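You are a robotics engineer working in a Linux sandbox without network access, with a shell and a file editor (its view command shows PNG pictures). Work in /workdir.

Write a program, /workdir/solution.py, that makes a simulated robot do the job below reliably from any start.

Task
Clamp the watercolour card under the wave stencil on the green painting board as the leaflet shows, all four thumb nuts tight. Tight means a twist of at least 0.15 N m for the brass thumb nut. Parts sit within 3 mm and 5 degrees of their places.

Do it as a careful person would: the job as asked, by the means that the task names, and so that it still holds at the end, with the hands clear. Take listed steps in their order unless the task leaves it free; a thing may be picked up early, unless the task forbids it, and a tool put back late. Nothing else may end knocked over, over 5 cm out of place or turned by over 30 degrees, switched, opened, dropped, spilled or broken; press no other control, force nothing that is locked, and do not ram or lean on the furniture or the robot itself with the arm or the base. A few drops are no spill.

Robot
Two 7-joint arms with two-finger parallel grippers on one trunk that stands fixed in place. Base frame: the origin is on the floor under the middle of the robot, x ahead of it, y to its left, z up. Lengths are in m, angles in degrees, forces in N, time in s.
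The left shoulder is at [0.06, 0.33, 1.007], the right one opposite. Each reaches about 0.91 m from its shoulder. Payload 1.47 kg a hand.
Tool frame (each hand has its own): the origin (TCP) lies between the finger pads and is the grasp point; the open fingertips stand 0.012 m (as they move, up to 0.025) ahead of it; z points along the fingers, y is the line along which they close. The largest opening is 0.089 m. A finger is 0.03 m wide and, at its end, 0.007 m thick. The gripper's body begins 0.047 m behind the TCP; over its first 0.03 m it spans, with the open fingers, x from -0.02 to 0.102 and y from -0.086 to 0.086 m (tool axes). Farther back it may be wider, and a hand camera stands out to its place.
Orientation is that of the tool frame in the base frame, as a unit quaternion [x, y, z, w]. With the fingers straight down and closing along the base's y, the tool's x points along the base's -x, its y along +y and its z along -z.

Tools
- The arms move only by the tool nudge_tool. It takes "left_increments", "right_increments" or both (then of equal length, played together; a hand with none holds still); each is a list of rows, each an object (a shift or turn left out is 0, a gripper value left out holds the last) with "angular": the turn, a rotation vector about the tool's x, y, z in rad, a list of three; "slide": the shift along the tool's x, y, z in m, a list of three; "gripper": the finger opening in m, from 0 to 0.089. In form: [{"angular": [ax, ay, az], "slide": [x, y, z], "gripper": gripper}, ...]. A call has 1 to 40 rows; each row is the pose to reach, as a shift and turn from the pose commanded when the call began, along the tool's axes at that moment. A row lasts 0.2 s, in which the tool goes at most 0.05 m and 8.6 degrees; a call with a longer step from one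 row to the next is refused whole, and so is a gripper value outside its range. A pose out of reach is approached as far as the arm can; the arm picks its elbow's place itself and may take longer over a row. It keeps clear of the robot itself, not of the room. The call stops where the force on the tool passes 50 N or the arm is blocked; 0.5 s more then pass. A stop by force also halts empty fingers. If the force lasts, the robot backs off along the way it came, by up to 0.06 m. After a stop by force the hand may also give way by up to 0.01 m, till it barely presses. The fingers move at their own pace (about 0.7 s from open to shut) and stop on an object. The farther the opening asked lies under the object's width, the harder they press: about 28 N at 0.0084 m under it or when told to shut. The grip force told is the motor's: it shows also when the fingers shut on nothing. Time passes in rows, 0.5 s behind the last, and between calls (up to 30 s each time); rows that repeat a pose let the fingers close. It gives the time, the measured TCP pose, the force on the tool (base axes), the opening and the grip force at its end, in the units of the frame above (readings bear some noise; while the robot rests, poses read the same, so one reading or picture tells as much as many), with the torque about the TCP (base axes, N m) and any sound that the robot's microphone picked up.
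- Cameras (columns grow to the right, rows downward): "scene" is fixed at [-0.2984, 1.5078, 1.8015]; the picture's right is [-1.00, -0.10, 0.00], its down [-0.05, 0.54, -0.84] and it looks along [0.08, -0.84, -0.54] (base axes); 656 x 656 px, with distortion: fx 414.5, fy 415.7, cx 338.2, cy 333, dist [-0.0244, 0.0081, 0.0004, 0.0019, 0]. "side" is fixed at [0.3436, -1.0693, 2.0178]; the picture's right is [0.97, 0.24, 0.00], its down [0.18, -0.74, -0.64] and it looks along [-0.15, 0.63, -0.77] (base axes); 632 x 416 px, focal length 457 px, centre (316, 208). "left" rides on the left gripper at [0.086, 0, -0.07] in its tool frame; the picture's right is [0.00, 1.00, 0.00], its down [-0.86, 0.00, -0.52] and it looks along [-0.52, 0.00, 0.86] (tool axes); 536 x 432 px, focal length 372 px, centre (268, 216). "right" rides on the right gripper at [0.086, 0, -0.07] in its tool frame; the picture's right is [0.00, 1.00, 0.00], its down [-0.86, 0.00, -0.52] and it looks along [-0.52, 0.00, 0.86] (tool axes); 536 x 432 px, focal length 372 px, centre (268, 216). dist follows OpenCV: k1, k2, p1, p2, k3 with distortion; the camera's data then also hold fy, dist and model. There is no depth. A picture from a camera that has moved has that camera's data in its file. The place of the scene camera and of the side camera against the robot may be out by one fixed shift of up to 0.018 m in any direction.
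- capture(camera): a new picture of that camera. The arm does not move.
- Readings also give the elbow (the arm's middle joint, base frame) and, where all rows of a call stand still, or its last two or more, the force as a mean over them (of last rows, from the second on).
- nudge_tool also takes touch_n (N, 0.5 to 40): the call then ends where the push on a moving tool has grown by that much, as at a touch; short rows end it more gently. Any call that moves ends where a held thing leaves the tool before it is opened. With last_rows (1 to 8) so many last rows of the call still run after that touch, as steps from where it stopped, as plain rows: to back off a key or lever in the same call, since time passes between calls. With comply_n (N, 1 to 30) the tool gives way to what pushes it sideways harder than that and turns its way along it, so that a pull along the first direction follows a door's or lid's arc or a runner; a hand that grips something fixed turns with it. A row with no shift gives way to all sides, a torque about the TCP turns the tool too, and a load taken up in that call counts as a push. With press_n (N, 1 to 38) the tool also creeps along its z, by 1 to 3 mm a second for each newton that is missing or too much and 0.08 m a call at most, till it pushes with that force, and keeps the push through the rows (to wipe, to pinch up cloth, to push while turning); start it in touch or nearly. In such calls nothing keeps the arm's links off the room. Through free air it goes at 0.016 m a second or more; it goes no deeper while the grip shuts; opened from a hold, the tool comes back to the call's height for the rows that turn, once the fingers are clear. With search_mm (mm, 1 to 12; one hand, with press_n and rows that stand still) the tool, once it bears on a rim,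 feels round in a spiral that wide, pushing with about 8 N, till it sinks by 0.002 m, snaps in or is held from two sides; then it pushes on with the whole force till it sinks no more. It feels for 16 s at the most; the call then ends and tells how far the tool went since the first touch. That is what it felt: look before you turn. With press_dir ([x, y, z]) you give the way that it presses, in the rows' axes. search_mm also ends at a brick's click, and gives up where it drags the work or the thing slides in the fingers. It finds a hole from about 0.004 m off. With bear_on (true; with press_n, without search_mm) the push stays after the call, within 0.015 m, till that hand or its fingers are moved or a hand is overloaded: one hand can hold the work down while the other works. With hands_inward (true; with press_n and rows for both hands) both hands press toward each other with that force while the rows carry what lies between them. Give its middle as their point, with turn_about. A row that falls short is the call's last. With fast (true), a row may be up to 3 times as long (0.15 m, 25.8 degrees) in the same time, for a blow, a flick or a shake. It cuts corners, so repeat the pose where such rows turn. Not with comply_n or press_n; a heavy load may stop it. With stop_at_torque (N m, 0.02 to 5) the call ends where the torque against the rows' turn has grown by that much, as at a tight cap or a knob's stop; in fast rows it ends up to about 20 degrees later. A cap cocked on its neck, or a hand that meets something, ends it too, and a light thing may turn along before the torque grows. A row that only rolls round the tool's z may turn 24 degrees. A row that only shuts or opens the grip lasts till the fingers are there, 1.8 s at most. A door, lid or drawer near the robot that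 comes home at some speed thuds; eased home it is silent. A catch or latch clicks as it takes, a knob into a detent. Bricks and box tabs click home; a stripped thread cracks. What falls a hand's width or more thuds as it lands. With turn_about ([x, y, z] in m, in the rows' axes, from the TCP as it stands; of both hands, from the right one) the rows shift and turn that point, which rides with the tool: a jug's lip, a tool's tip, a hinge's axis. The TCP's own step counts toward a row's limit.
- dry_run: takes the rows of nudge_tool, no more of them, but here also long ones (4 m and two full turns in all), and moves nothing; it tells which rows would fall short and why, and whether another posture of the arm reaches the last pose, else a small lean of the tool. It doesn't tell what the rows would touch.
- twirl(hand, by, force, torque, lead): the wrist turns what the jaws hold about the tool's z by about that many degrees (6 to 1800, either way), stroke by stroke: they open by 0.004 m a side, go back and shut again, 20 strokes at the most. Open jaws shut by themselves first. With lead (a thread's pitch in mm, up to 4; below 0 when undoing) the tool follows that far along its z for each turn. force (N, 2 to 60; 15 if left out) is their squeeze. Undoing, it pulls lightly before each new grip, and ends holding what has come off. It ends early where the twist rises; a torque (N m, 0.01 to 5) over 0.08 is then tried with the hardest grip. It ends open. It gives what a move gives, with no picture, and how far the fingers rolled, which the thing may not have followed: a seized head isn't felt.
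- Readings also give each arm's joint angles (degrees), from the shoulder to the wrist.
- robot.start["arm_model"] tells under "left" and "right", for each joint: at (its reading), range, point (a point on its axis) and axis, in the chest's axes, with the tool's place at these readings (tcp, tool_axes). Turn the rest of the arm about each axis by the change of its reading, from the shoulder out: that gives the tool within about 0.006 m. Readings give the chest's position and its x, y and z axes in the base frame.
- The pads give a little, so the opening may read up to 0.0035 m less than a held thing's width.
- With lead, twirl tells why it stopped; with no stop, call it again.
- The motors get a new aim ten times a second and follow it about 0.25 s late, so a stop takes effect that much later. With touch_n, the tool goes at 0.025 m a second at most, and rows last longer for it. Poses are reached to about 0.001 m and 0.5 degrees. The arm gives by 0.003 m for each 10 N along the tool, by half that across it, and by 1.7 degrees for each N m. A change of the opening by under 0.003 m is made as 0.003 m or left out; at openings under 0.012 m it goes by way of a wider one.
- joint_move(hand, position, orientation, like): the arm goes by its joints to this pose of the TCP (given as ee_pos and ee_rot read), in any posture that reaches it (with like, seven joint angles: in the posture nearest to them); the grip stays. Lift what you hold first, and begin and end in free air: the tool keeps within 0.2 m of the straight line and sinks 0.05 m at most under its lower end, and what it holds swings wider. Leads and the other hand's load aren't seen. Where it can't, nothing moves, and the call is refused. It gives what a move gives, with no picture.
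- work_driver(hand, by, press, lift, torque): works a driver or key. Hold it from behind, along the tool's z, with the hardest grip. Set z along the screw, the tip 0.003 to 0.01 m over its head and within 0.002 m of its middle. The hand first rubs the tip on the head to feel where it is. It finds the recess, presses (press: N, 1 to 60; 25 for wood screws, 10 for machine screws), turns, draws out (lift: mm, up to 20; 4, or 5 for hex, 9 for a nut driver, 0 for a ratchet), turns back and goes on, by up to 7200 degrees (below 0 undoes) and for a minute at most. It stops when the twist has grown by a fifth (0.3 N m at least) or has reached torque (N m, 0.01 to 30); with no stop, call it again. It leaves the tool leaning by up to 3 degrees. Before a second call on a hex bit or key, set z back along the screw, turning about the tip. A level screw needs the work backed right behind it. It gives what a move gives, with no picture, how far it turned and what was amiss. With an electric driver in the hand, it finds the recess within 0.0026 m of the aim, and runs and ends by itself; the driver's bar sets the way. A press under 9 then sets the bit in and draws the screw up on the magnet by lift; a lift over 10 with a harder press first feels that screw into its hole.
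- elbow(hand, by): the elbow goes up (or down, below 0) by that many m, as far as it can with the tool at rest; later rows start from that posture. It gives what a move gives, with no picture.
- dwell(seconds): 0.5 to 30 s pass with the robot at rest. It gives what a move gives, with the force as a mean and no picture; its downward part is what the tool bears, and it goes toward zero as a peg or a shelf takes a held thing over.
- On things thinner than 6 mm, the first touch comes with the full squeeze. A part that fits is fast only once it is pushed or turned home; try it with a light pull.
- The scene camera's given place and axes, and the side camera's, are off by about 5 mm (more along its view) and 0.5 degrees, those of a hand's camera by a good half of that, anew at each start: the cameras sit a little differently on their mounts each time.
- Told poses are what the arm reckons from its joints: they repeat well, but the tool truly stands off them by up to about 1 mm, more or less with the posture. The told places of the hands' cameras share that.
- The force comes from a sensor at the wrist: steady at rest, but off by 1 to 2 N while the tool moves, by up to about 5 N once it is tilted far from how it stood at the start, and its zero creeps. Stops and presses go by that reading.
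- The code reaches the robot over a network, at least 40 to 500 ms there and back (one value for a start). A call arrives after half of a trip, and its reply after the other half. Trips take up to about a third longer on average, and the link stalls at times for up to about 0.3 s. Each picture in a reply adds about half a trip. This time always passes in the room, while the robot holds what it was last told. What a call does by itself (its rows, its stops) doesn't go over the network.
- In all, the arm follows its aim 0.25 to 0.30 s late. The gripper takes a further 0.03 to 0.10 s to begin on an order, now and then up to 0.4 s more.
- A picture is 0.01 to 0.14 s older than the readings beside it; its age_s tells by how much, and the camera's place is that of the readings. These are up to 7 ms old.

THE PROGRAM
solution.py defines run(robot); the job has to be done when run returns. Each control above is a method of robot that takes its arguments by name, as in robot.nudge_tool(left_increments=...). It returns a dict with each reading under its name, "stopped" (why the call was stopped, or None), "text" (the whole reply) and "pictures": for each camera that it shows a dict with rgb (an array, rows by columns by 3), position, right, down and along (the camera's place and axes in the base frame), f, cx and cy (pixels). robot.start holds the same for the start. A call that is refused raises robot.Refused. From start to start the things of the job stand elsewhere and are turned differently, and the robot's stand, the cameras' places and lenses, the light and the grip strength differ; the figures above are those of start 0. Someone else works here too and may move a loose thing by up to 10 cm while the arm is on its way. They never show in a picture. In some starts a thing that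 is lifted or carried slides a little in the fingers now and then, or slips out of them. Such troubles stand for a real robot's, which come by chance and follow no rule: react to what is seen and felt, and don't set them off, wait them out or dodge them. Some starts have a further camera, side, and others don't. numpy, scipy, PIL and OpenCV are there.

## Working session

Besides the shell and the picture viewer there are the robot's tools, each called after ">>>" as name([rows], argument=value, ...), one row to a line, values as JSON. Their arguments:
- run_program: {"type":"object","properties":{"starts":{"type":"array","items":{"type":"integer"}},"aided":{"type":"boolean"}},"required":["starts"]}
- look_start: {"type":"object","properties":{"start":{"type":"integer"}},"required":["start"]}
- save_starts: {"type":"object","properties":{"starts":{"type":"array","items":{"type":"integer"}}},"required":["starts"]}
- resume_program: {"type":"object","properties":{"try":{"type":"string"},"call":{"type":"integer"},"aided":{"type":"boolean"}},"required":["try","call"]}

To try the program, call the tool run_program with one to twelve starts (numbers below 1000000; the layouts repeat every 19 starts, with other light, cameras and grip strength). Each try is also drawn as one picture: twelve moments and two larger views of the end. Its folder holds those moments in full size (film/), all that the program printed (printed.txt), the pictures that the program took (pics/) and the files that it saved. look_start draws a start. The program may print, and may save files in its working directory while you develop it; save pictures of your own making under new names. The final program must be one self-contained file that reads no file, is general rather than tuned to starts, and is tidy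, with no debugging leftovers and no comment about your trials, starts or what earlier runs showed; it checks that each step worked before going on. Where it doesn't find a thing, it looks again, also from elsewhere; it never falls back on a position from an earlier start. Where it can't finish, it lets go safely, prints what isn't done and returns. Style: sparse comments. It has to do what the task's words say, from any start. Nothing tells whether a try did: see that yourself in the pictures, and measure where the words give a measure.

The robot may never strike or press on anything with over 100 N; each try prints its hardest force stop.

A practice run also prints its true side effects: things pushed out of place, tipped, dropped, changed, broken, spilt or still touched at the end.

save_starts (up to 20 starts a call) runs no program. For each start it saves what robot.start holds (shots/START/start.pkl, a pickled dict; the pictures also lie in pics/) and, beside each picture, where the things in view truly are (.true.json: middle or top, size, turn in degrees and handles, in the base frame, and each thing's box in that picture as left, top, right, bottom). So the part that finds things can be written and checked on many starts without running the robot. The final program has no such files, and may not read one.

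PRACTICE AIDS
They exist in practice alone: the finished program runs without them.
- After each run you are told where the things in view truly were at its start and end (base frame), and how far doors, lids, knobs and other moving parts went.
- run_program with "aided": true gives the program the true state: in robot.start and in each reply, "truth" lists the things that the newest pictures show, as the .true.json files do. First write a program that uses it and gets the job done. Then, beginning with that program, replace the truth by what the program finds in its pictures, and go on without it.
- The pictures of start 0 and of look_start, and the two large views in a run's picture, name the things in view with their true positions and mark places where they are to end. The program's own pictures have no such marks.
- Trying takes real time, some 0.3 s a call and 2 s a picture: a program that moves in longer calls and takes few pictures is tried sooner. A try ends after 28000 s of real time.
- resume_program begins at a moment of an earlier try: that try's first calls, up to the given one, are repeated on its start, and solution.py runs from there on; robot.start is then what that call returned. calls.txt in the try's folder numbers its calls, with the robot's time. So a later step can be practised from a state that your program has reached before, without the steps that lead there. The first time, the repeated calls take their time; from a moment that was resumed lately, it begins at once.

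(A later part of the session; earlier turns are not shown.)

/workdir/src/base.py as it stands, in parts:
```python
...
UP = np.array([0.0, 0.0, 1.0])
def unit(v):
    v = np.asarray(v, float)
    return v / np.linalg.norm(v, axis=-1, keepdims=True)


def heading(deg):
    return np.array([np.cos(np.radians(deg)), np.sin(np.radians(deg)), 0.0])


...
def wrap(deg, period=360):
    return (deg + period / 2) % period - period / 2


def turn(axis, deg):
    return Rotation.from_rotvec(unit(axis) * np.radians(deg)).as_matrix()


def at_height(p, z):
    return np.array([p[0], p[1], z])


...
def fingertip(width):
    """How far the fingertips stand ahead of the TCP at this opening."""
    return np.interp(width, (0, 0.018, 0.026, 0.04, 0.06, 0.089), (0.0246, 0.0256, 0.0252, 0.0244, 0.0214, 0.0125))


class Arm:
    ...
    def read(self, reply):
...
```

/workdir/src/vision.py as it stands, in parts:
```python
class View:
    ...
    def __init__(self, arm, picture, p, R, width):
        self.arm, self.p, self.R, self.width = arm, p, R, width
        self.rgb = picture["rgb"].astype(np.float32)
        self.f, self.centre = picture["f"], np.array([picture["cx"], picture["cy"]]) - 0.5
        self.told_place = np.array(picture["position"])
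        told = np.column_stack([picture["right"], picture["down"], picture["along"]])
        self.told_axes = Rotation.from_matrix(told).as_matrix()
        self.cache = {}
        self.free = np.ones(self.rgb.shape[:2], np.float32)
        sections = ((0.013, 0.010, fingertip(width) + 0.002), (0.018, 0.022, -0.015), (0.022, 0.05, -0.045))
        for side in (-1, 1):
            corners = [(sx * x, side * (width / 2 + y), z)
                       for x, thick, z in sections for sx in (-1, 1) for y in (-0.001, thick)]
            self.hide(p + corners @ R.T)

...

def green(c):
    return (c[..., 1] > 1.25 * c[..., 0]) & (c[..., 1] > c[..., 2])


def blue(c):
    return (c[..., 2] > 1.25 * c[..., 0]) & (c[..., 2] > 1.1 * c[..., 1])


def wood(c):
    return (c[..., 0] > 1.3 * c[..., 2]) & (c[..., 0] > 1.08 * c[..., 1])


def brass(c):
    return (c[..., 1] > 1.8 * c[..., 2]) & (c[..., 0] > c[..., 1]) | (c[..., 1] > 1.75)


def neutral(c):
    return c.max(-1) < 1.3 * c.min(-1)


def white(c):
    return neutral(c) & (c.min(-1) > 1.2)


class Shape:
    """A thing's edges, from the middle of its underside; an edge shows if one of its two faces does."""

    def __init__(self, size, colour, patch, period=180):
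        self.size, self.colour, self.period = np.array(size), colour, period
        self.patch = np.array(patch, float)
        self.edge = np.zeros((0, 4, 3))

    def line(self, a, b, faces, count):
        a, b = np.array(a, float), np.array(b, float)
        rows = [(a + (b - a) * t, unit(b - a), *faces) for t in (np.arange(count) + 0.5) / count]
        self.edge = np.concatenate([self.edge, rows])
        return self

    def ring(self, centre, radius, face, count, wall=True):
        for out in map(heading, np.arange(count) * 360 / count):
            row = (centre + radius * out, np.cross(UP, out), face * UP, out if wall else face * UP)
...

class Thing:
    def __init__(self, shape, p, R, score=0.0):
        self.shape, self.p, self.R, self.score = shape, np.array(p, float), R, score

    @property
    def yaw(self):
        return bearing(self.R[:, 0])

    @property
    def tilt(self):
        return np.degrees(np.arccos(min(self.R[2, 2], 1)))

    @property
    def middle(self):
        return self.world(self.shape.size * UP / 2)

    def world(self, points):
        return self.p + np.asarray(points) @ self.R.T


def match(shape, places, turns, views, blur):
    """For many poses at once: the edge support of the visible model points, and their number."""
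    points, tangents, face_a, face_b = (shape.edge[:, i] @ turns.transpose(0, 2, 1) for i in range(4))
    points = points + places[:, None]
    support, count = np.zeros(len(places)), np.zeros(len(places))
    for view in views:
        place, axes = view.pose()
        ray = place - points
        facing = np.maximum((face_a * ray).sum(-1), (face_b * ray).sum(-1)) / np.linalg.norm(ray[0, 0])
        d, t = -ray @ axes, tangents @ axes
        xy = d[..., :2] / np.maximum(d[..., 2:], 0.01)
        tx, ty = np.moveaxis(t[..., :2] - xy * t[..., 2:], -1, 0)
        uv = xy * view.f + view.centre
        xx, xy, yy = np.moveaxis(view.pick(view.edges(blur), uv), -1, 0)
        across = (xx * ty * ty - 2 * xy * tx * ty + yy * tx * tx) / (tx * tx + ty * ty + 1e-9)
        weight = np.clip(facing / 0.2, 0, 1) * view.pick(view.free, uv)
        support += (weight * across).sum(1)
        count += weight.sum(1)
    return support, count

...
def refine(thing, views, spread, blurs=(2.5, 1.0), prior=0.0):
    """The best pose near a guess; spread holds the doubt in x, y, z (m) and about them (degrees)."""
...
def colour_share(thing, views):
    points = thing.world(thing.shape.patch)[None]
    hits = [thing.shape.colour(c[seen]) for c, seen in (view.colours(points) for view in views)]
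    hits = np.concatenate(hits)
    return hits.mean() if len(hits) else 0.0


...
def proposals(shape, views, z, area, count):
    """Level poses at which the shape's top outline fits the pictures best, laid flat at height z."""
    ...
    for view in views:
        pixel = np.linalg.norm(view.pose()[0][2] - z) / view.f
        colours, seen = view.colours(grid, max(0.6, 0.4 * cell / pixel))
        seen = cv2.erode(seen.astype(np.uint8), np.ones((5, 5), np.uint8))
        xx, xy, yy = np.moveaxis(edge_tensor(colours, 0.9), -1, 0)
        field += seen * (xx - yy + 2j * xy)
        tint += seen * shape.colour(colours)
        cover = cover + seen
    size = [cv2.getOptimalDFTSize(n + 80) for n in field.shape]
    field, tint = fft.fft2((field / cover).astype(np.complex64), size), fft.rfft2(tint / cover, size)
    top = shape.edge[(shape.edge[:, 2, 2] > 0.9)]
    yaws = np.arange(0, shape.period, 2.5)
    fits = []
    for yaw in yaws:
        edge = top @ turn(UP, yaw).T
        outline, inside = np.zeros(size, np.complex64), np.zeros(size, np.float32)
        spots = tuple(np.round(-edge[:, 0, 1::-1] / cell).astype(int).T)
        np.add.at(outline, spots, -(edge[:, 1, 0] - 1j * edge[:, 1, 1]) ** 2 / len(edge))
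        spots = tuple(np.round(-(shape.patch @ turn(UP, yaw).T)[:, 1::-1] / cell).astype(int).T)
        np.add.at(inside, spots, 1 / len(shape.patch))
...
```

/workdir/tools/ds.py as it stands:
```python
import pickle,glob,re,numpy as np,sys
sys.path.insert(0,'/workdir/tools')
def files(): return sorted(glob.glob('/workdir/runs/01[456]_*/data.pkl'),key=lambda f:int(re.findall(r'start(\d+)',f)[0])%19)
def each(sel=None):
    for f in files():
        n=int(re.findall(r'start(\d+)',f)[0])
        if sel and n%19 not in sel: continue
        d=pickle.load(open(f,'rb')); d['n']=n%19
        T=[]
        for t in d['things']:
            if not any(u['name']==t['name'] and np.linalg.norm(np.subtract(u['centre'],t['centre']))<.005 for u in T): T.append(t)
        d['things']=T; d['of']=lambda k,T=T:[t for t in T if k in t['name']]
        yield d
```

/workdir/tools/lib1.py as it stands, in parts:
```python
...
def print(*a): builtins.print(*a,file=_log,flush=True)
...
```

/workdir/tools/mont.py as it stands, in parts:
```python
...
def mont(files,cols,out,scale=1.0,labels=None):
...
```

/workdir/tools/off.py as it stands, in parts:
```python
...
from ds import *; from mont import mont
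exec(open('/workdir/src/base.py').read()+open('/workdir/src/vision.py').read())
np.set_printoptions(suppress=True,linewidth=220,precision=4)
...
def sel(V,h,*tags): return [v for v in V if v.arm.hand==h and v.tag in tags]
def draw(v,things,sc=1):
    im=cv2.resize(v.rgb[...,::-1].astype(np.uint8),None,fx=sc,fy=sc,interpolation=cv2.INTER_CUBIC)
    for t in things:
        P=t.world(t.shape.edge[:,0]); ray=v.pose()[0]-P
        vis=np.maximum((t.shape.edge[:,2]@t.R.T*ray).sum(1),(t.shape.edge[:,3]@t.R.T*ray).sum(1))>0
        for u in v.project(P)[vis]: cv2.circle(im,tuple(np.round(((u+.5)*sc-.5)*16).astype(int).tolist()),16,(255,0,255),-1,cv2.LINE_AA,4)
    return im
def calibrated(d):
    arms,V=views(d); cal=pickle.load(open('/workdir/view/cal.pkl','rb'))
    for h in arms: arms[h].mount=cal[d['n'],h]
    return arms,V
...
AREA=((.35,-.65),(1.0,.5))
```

View /workdir/view/a.png

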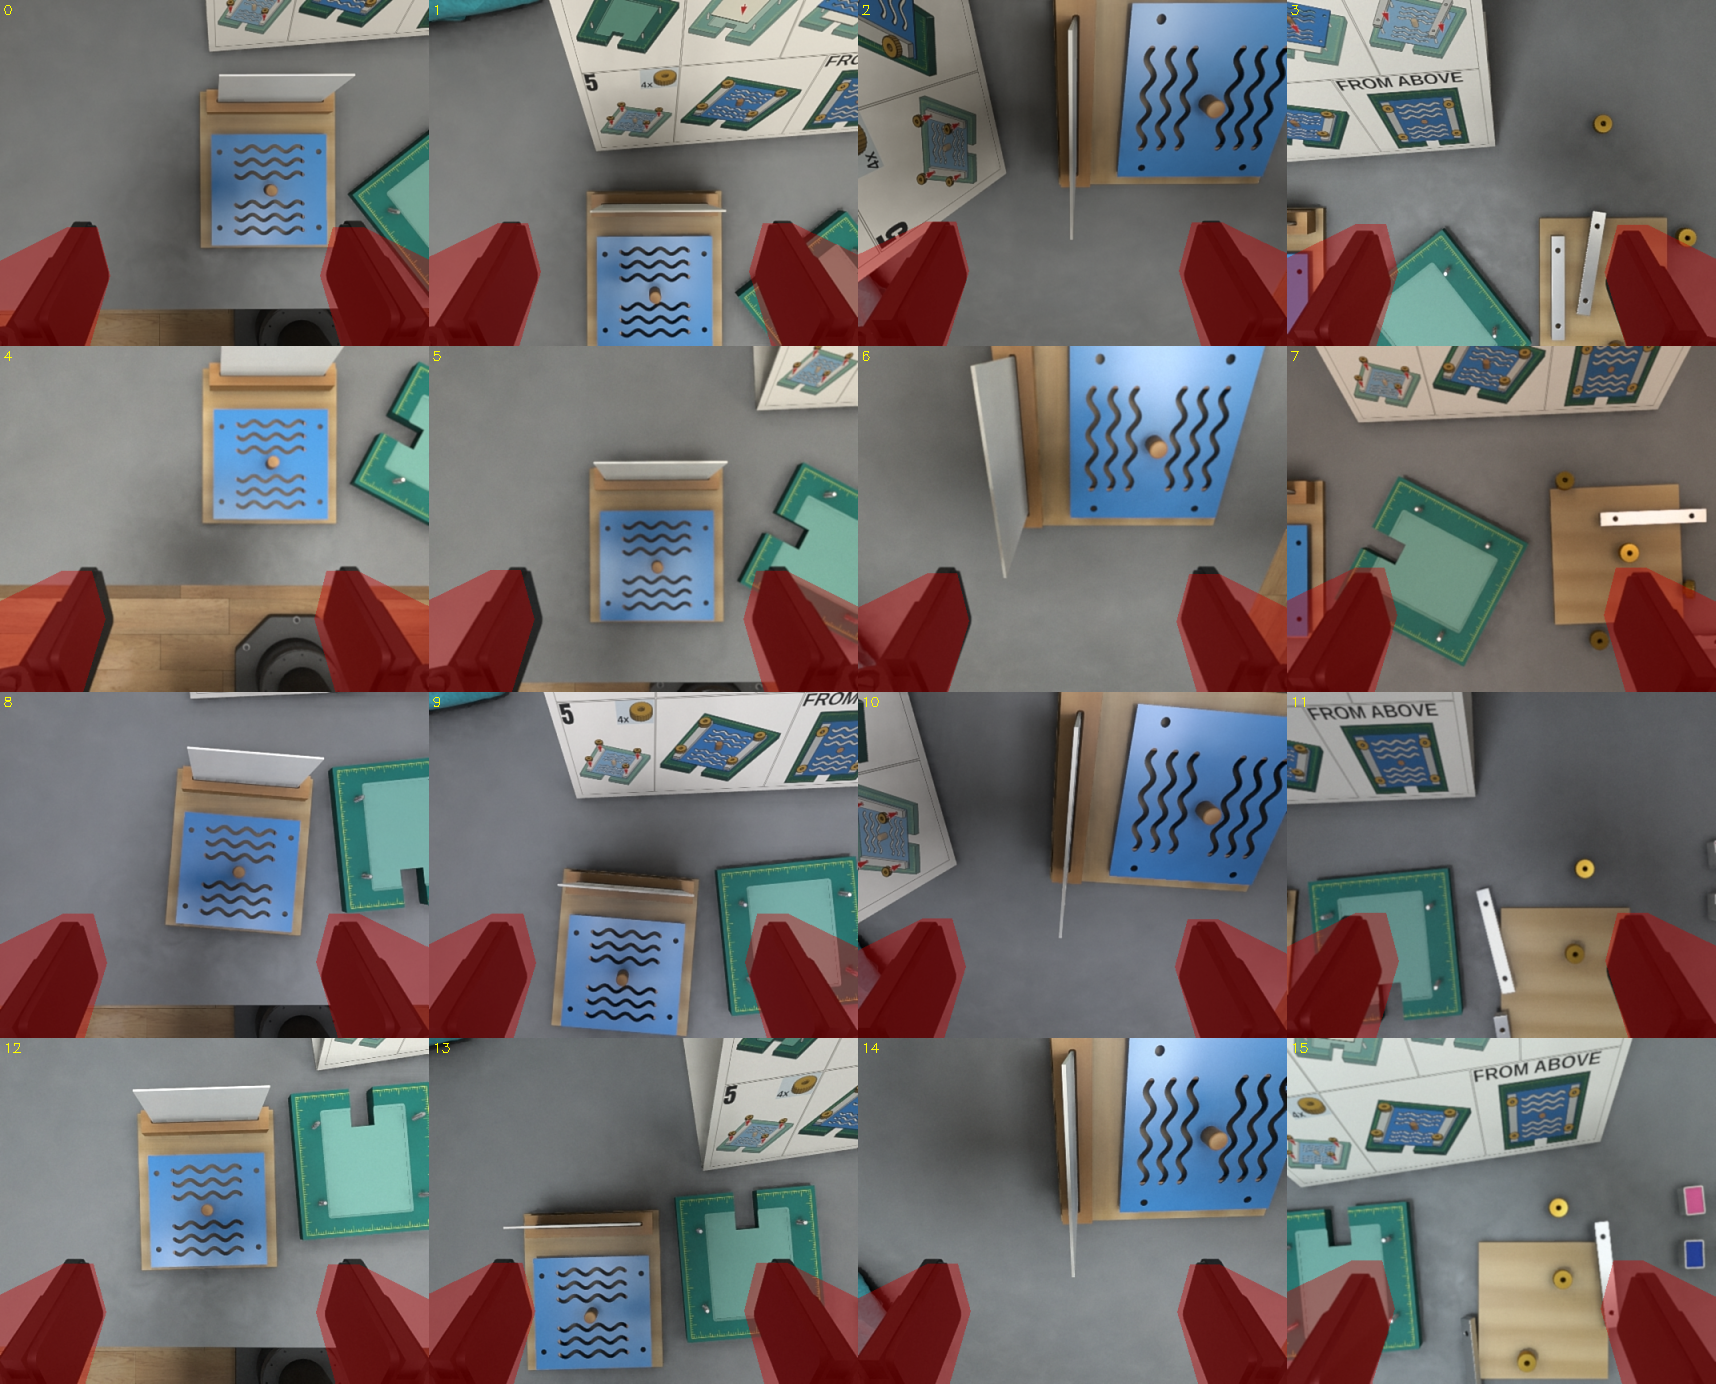

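```bash
cd /workdir && python3 - <<'EOF'
import re
s=open('src/vision.py').read()
a=s.index('def green(c):'); b=s.index('class Thing:')
new='''def green(c):
    return (c[..., 1] > 1.25 * c[..., 0]) & (c[..., 1] > c[..., 2])


def blue(c):
    return (c[..., 2] > 1.25 * c[..., 0]) & (c[..., 2] > 1.1 * c[..., 1])


def wood(c):
    return (c[..., 0] > 1.3 * c[..., 2]) & (c[..., 0] > 1.08 * c[..., 1])


def brass(c):
    glint = (c[..., 1] > 1.75) & (c[..., 1] > 1.2 * c[..., 2])
    return (c[..., 1] > 1.8 * c[..., 2]) & (c[..., 0] > c[..., 1]) | glint


def neutral(c):
    return c.max(-1) < 1.3 * c.min(-1)


def pale(c):
    return neutral(c) & (c.mean(-1) > 1.1)


class Shape:
    """A thing's edges and solid parts, measured from the middle of its underside."""

    def __init__(self, size, colour, patch, yaws=(0, 180)):
        self.size, self.colour, self.yaws = np.array(size), colour, yaws
        self.patch = np.array(patch, float)
        self.edge = np.zeros((0, 4, 3))
        self.solids = []

    def line(self, a, b, faces, count):
        """An edge shows where one of its two faces does."""
        a, b = np.array(a, float), np.array(b, float)
        rows = [(a + (b - a) * t, unit(b - a), *faces) for t in (np.arange(count) + 0.5) / count]
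        self.edge = np.concatenate([self.edge, rows])
        return self

    def ring(self, centre, radius, face, count, wall=True):
        for out in map(heading, np.arange(count) * 360 / count):
            row = (centre + radius * out, np.cross(UP, out), face * UP, out if wall else face * UP)
            self.edge = np.concatenate([self.edge, [row]])
        return self

    def rim(self, z, face, counts):
        for axis, count in enumerate(counts):
            along, out = np.eye(3)[axis], np.eye(3)[1 - axis]
            for side in (-1, 1):
                middle = side * out * self.size / 2 + z * UP
                half = along * self.size / 2
                self.line(middle - half, middle + half, (face * UP, side * out), count)
        return self

    def holes(self, centres, radius, z, face, count):
        for centre in centres:
            self.ring(at_height(centre, z), radius, face, count, wall=False)
        return self

    def solid(self, size=None, foot=(0, 0, 0), rounded=False):
        half = np.array(self.size if size is None else size) / 2
        self.solids.append((foot + half * UP, half, rounded))
        return self


def patch(xs, ys, z):
    return [(x, y, z) for x in xs for y in ys]


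X, Y = np.eye(3)[:2]
STUDS = np.array(patch((-0.068, 0.068), (-0.052, 0.052), 0))
BAR_HOLES = np.array(patch([0], (-0.052, 0.052), 0))
STUD_TOP = 0.038

BOARD = Shape((0.19, 0.2, 0.018), green, patch((-0.082, 0.082), (-0.07, 0, 0.07), 0.018), (0, 90))
BOARD.rim(0.018, 1, (16, 16)).solid()
for stud in STUDS:
    BOARD.solid((0.006, 0.006, STUD_TOP), stud, True)

PLATE = Shape((0.18, 0.19, 0.008), wood, patch((-0.08, 0, 0.08), (-0.085, 0, 0.085), 0.008))
PLATE.rim(0.008, 1, (16, 16)).rim(0, -1, (4, 4)).solid()

REST = Shape((0.19, 0.22, 0.008), wood, patch((-0.089, 0.089), (-0.09, -0.03, 0.03, 0.09), 0.008))
REST.rim(0.008, 1, (16, 16)).rim(0, -1, (4, 4)).solid()
REST.solid((0.17, 0.032, 0.028), (0, 0.092, 0)).solid((0.105, 0.15, 0.016), (0, -0.028, 0))
SLOT = np.array([0, 0.094, 0.012])

CARD = Shape((0.108, 0.14, 0.002), neutral, patch((-0.04, 0, 0.04), (-0.05, 0, 0.05), 0.002))
CARD.rim(0.002, 1, (16, 16)).solid()

STANDING_CARD = Shape((0.14, 0.002, 0.108), pale, patch((-0.05, 0, 0.05), [0], 0.108)).solid()
for side in (-1, 1):
    STANDING_CARD.line((-0.07, side * 0.001, 0.108), (0.07, side * 0.001, 0.108), (UP, side * Y), 20)
    STANDING_CARD.line((side * 0.07, 0, 0.02), (side * 0.07, 0, 0.108), (Y, -Y), 14)

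STENCIL = Shape((0.158, 0.152, 0.002), blue, patch((-0.055, 0.055), (-0.068, -0.03, 0.03, 0.068), 0.002))
STENCIL.rim(0.002, 1, (14, 14)).holes(STUDS, 0.00365, 0.002, 1, 12)
STENCIL.solid().solid((0.016, 0.016, 0.022), rounded=True)

BAR = Shape((0.0178, 0.143, 0.01), neutral, patch([0], np.linspace(-0.04, 0.04, 5), 0.01))
BAR.rim(0.01, 1, (5, 14)).rim(0, -1, (3, 8)).solid()
BAR.holes(BAR_HOLES, 0.0038, 0.01, 1, 12).holes(BAR_HOLES, 0.0038, 0, -1, 12)

NUT = Shape((0.025, 0.025, 0.014), brass, [0.008 * heading(a) + 0.012 * UP for a in range(0, 360, 60)], (0, 1))
NUT.ring(0.014 * UP, 0.0124, 1, 32).ring(0.0053 * UP, 0.0124, -1, 24).holes([UP], 0.0037, 0.014, 1, 16)
NUT.ring(0 * UP, 0.0075, -1, 16, wall=False).holes([UP], 0.0037, 0, -1, 16).solid(rounded=True)

LEAFLET_FOOT = Shape((0.42, 0.02, 0), pale, patch(np.linspace(-0.2, 0.2, 15), [0.006], 0), (-135, -45))
LEAFLET_FOOT.line(-0.21 * X, 0.21 * X, (UP, UP), 60)
LEAFLET = Shape((0.42, 0.3, 0), pale, []).solid((0.46, 0.6, 0.15), (0, 0, -0.15))
LEAFLET_SLOPE = 63


'''
s=s[:a]+new+s[b:]
s=s.replace('''        return self.p + np.asarray(points) @ self.R.T
''','''        return self.p + np.asarray(points) @ self.R.T

    def local(self, points):
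        return (points - self.p) @ self.R

    def moved(self, p, R):
        """This thing, taken as given in a frame that stands at p, R."""
        return Thing(self.shape, p + R @ self.p, R @ self.R, self.score)

    def seen_from(self, p, R):
        return Thing(self.shape, (self.p - p) @ R, R.T @ self.R, self.score)

    def distance(self, points):
        local, nearest = self.local(points), np.inf
        for centre, half, rounded in self.shape.solids:
            d = np.abs(local - centre)
            if rounded:
                d[..., 0], d[..., 1] = np.hypot(d[..., 0], d[..., 1]), 0
            d -= half
            nearest = np.minimum(nearest, np.linalg.norm(d.clip(0), axis=-1) + d.max(-1).clip(None, 0))
        return nearest
''')
s=s.replace("top = shape.edge[(shape.edge[:, 2, 2] > 0.9)]\n    yaws = np.arange(0, shape.period, 2.5)","top = shape.edge[shape.edge[:, 2, 2] > 0.9]\n    yaws = np.arange(*shape.yaws, 2.5)")
s=s.replace("size = [cv2.getOptimalDFTSize(n + 80) for n in field.shape]","size = [cv2.getOptimalDFTSize(n + 120) for n in field.shape]")
s=s.replace("sections = ((0.013, 0.010, fingertip(width) + 0.002), (0.018, 0.022, -0.015), (0.022, 0.05, -0.045))","sections = ((0.014, 0.009, fingertip(width) + 0.003), (0.018, 0.022, -0.015), (0.022, 0.05, -0.045))")
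open('src/vision.py','w').write(s)
EOF
cd tools && cat > t7.py <<'EOF'
from off import *
import collections
for d in each():
    dup={k:v for k,v in collections.Counter(t['name'] for t in d['things']).items() if v>{'clamp bar':2,'brass thumb nut':4}.get(k,1)}
    arms,V=calibrated(d); S=[v for v in V if v.tag=='survey']; SL=sel(V,'left','survey')
    t0=time.time()
    P=proposals(LEAFLET_FOOT,S,.74,((.6,-.6),(1.1,.6)),3)
    l=d['of']('leaflet')[0]; n=heading(l['yaw']+90); foot=np.array(l['centre'])-.0965*n
    o=f"{d['n']:2d} {dup} foot {P[0].score:.2f}/{P[1].score:.2f} e{((P[0].p-foot)@turn(UP,l['yaw']))[:2].round(3)} {P[0].yaw-l['yaw']:.0f}"
    c=d['of']('card')[0]; best=[]
    for r in proposals(REST,S,.74,AREA,3):
        r=refine(r,S,(.002,.002,0,0,0,1.5),(1.5,))
        for f in(0,180):
            R=r.R@turn(UP,f); best.append((refine(Thing(STANDING_CARD,r.p+R@SLOT,R),S,(.004,.002,0,1.5,0,1)),r))
    best.sort(key=lambda b:-b[0].score*b[1].score); k,r=best[0]
    o+=f" rest {r.score:.2f} card {k.score:.2f} e{((k.middle-c['centre'])*1e3).round(1)} tilt {k.tilt:.1f} 2nd {best[1][0].score:.2f}/{best[1][1].score:.2f}"
    P=[refine(p,S,(.002,.002,0,0,0,1.5),(1.5,)) for p in proposals(PLATE,S,.74,AREA,4)]
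    P=sorted([p for p in P if r.distance(p.p)>.05],key=lambda p:-p.score); t=d['of']('clamp board')[0]
    o+=f" plate {[round(float(p.score),2) for p in P[:2]]} e{((P[0].middle-t['centre'])*1e3).round(1)[:2]} {wrap(P[0].yaw-t['yaw'],180):.1f} t{time.time()-t0:.0f}"
    print(o,flush=True)
EOF
python3 t7.py
```

```text
 0 {} foot 0.63/0.59 e[-0.001  0.003] -0 rest 0.49 card 0.53 e[ 1.3 -1.3  0. ] tilt 2.3 2nd 0.42/0.43 plate [0.65] e[-0.3 -1.1] 0.1 t7
 1 {} foot 0.57/0.53 e[0.003 0.002] 1 rest 0.50 card 0.48 e[-189.6   31.6    0. ] tilt 10.7 2nd 0.43/0.50 plate [0.75, 0.46] e[-0.3  0.1] 0.1 t7
 2 {} foot 0.48/0.44 e[-0.003  0.002] 1 rest 0.52 card 0.68 e[-185.8   -9.5    0. ] tilt 12.9 2nd 0.67/0.50 plate [0.72, 0.35] e[ 0.2 -0.7] 0.1 t6
 3 {} foot 0.67/0.58 e[0.004 0.001] 0 rest 0.50 card 0.47 e[-2.2 -2.1  0. ] tilt 5.1 2nd 0.35/0.50 plate [0.69, 0.4] e[ 0.6 -0.9] 0.1 t7
 4 {} foot 0.52/0.49 e[-0.012  0.002] 0 rest 0.55 card 0.43 e[-3.6  2.4  0. ] tilt 7.1 2nd 0.43/0.50 plate [0.71] e[-0.2  0.7] -0.4 t7
 5 {} foot 0.53/0.48 e[-0.002  0.002] -1 rest 0.51 card 0.49 e[ 1.  -0.4  0. ] tilt 4.6 2nd 0.56/0.44 plate [0.66, 0.34] e[-0.3  0.1] -0.0 t8
 6 {} foot 0.51/0.48 e[-0.007  0.002] -0 rest 0.50 card 0.45 e[-182.    33.9    0. ] tilt 16.2 2nd 0.39/0.50 plate [0.75] e[ 0.1 -0.4] 0.0 t7
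 7 {} foot 0.72/0.62 e[0.003 0.002] 0 rest 0.50 card 0.53 e[-1.3 -2.3  0. ] tilt 3.5 2nd 0.20/0.50 plate [0.73, 0.37] e[ 0.2 -0.3] 0.0 t8
 8 {} foot 0.42/0.40 e[0.007 0.002] -2 rest 0.52 card 0.51 e[-187.4   17.6    0. ] tilt 12.8 2nd 0.41/0.52 plate [0.71, 0.47] e[-0.2  0.5] -0.1 t8
 9 {} foot 0.44/0.41 e[0.004 0.002] -1 rest 0.50 card 0.43 e[-182.8   29.     0. ] tilt 15.0 2nd 0.41/0.50 plate [0.74, 0.41] e[ 0.5 -0.2] -0.1 t7
10 {} foot 0.59/0.55 e[0.002 0.003] 0 rest 0.54 card 0.42 e[2.9 0.2 0. ] tilt 3.5 2nd 0.42/0.46 plate [0.73, 0.72] e[ 0.3 -0.6] 0.1 t7
11 {} foot 0.76/0.70 e[-0.003  0.001] 0 rest 0.52 card 0.46 e[-2.6 -1.3  0. ] tilt 5.6 2nd 0.30/0.48 plate [0.74] e[-1.6 -0.1] -0.1 t6
12 {} foot 0.64/0.64 e[-0.01   0.001] 0 rest 0.51 card 0.59 e[-191.3   25.8   -0. ] tilt 13.5 2nd 0.58/0.50 plate [0.61] e[-0.3 -0.5] -0.0 t7
13 {} foot 0.61/0.60 e[-0.008  0.002] -0 rest 0.50 card 0.46 e[0.7 1.8 0. ] tilt 4.0 2nd 0.46/0.50 plate [0.73] e[0.2 0.5] 0.1 t6
14 {} foot 0.54/0.51 e[0.001 0.003] -1 rest 0.47 card 0.43 e[ 0.5 -0.8  0. ] tilt 4.6 2nd 0.30/0.47 plate [0.63] e[-0.2  0.3] 0.2 t6
15 {} foot 0.39/0.36 e[0.    0.002] -2 rest 0.49 card 0.53 e[-188.4   26.8    0. ] tilt 13.5 2nd 0.45/0.45 plate [0.71, 0.35] e[0.  0.6] 0.1 t7
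16 {} foot 0.67/0.61 e[-0.001  0.002] 0 rest 0.56 card 0.59 e[-188.4   12.3    0. ] tilt 13.3 2nd 0.43/0.56 plate [0.7, 0.39] e[0.7 0.4] -0.3 t7
17 {} foot 0.48/0.45 e[0.001 0.002] -0 rest 0.50 card 0.58 e[-191.2  -10.1    0. ] tilt 12.5 2nd 0.59/0.42 plate [0.62] e[ 0.8 -0.1] -0.1 t6
18 {} foot 0.69/0.66 e[-0.003  0.001] 0 rest 0.48 card 0.45 e[-180.8   33.7    0. ] tilt 7.2 2nd 0.46/0.46 plate [0.76, 0.41] e[-1.  -1.2] 0.0 t7
```

```bash
cd /workdir/tools && cat > t8.py <<'EOF'
from off import *
acc={}
def prof(name,vals,mk,th,vs):
    r=[]
    for x in vals:
        s=Shape(th.shape.size,None,[0]); mk(s,x); a,b=match(s,th.p[None],th.R[None],vs,1.0); r.append((a[0],b[0]))
    acc.setdefault(name,[vals,0])[1]+=np.array(r)
ims=[]
for d in each():
    arms,V=calibrated(d); S=sel(V,'left','survey','card','stencil'); t=d['of']('stencil rest')[0]
    r=Thing(REST,at_height(t['centre'],.74),turn(UP,t['yaw']))
    r=refine(r,S,(.001,.001,0,0,0,.5),(1.5,1))
    for k in(-1,1):
        prof(f'rest x{k}',np.arange(.092,.098,.0005),lambda s,x:s.line((k*x,-.1,.008),(k*x,.06,.008),(UP,UP),14),r,S)
        prof(f'rest y{k}',np.arange(.107,.113,.0005),lambda s,x:s.line((-.09,k*x,.008),(.09,k*x,.008),(UP,UP),14),r,S)
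    prof('rest z',np.arange(.003,.012,.001),lambda s,x:s.rim(x,1,(10,10)),r,S)
    c=d['of']('card')[0]; R=r.R@turn(X,-2); k=Thing(STANDING_CARD,c['centre']-.054*R[:,2],R)
    k2=refine(k,S,(.002,.001,0,1,0,.5),(1.5,1.0)); print(d['n'],'%.2f'%k2.score,(k2.seen_from(r.p,r.R).world([[0,0,0],[0,0,.108]])*1e3).round(1)[:,:2].ravel(),round(k2.yaw-r.yaw,1),round(colour_share(k2,S),2),end=' | ')
    if d['n'] in(1,9): ims+=[draw(v,[r,k2],2)[:600,200:900] for v in S[:2]]+[draw(S[-1],[r,k2],2)[:600,200:900]]
print()
for k,(v,r) in acc.items(): print(k,(v*1e3).round(1)[[0,-1]],(r[:,0]/r[:,1]).round(2))
mont(ims,3,'/workdir/view/a.png',.8)
EOF
python3 t8.py
```

```text
0 0.50 [ 0.  93.8  0.  98.7] 0.3 0.94 | 1 0.56 [-0.1 90.  -0.1 95.3] 0.1 1.0 | 2 0.54 [-0.2 93.  -0.2 98. ] 0.1 0.94 | 3 0.55 [ 0.1 89.7  0.1 95.3] 0.1 0.93 | 4 0.55 [ 0.6 88.1  0.6 93.6] 0.0 0.93 | 5 0.54 [ 0.1 89.9  0.1 96. ] 0.1 1.0 | 6 0.51 [ 0.2 90.6  0.2 96.4] 0.1 1.0 | 7 0.53 [ 0.2 89.9  0.2 95.8] 0.2 0.86 | 8 0.55 [ 0.1 89.8  0.1 95.5] 0.1 1.0 | 9 0.50 [-0.3 88.2 -0.3 93.8] -0.3 0.94 | 10 0.54 [ 0.3 90.3  0.3 95.7] 0.2 0.94 | 11 0.55 [ 0.1 89.8  0.1 95.7] 0.0 0.93 | 12 0.52 [ 0.4 89.8  0.4 95.7] -0.0 0.94 | 13 0.51 [ 0.1 88.4  0.1 93.6] -0.0 0.94 | 14 0.58 [ 0.3 88.5  0.3 93.3] 0.2 1.0 | 15 0.51 [ 0.5 90.3  0.5 95.8] 0.2 1.0 | 16 0.53 [ 0.5 89.7  0.5 95.5] 0.1 1.0 | 17 0.55 [ 0.1 90.4  0.1 95.8] 0.1 1.0 | 18 0.55 [ 0.5 90.9  0.5 95.9] 0.2 1.0 | 
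rest x-1 [92. 98.] [0.06 0.15 0.32 0.54 0.72 0.78 0.69 0.49 0.29 0.15 0.08 0.05 0.05]
rest y-1 [107. 113.] [0.33 0.38 0.41 0.42 0.44 0.48 0.48 0.42 0.34 0.27 0.21 0.18 0.14]
rest x1 [92. 98.] [0.04 0.1  0.23 0.44 0.67 0.81 0.76 0.57 0.34 0.17 0.08 0.06 0.06]
rest y1 [107. 113.] [0.27 0.25 0.23 0.21 0.2  0.2  0.2  0.18 0.16 0.15 0.15 0.16 0.16]
rest z [ 3. 11.] [0.33 0.35 0.39 0.45 0.5  0.48 0.4  0.33 0.28]
```

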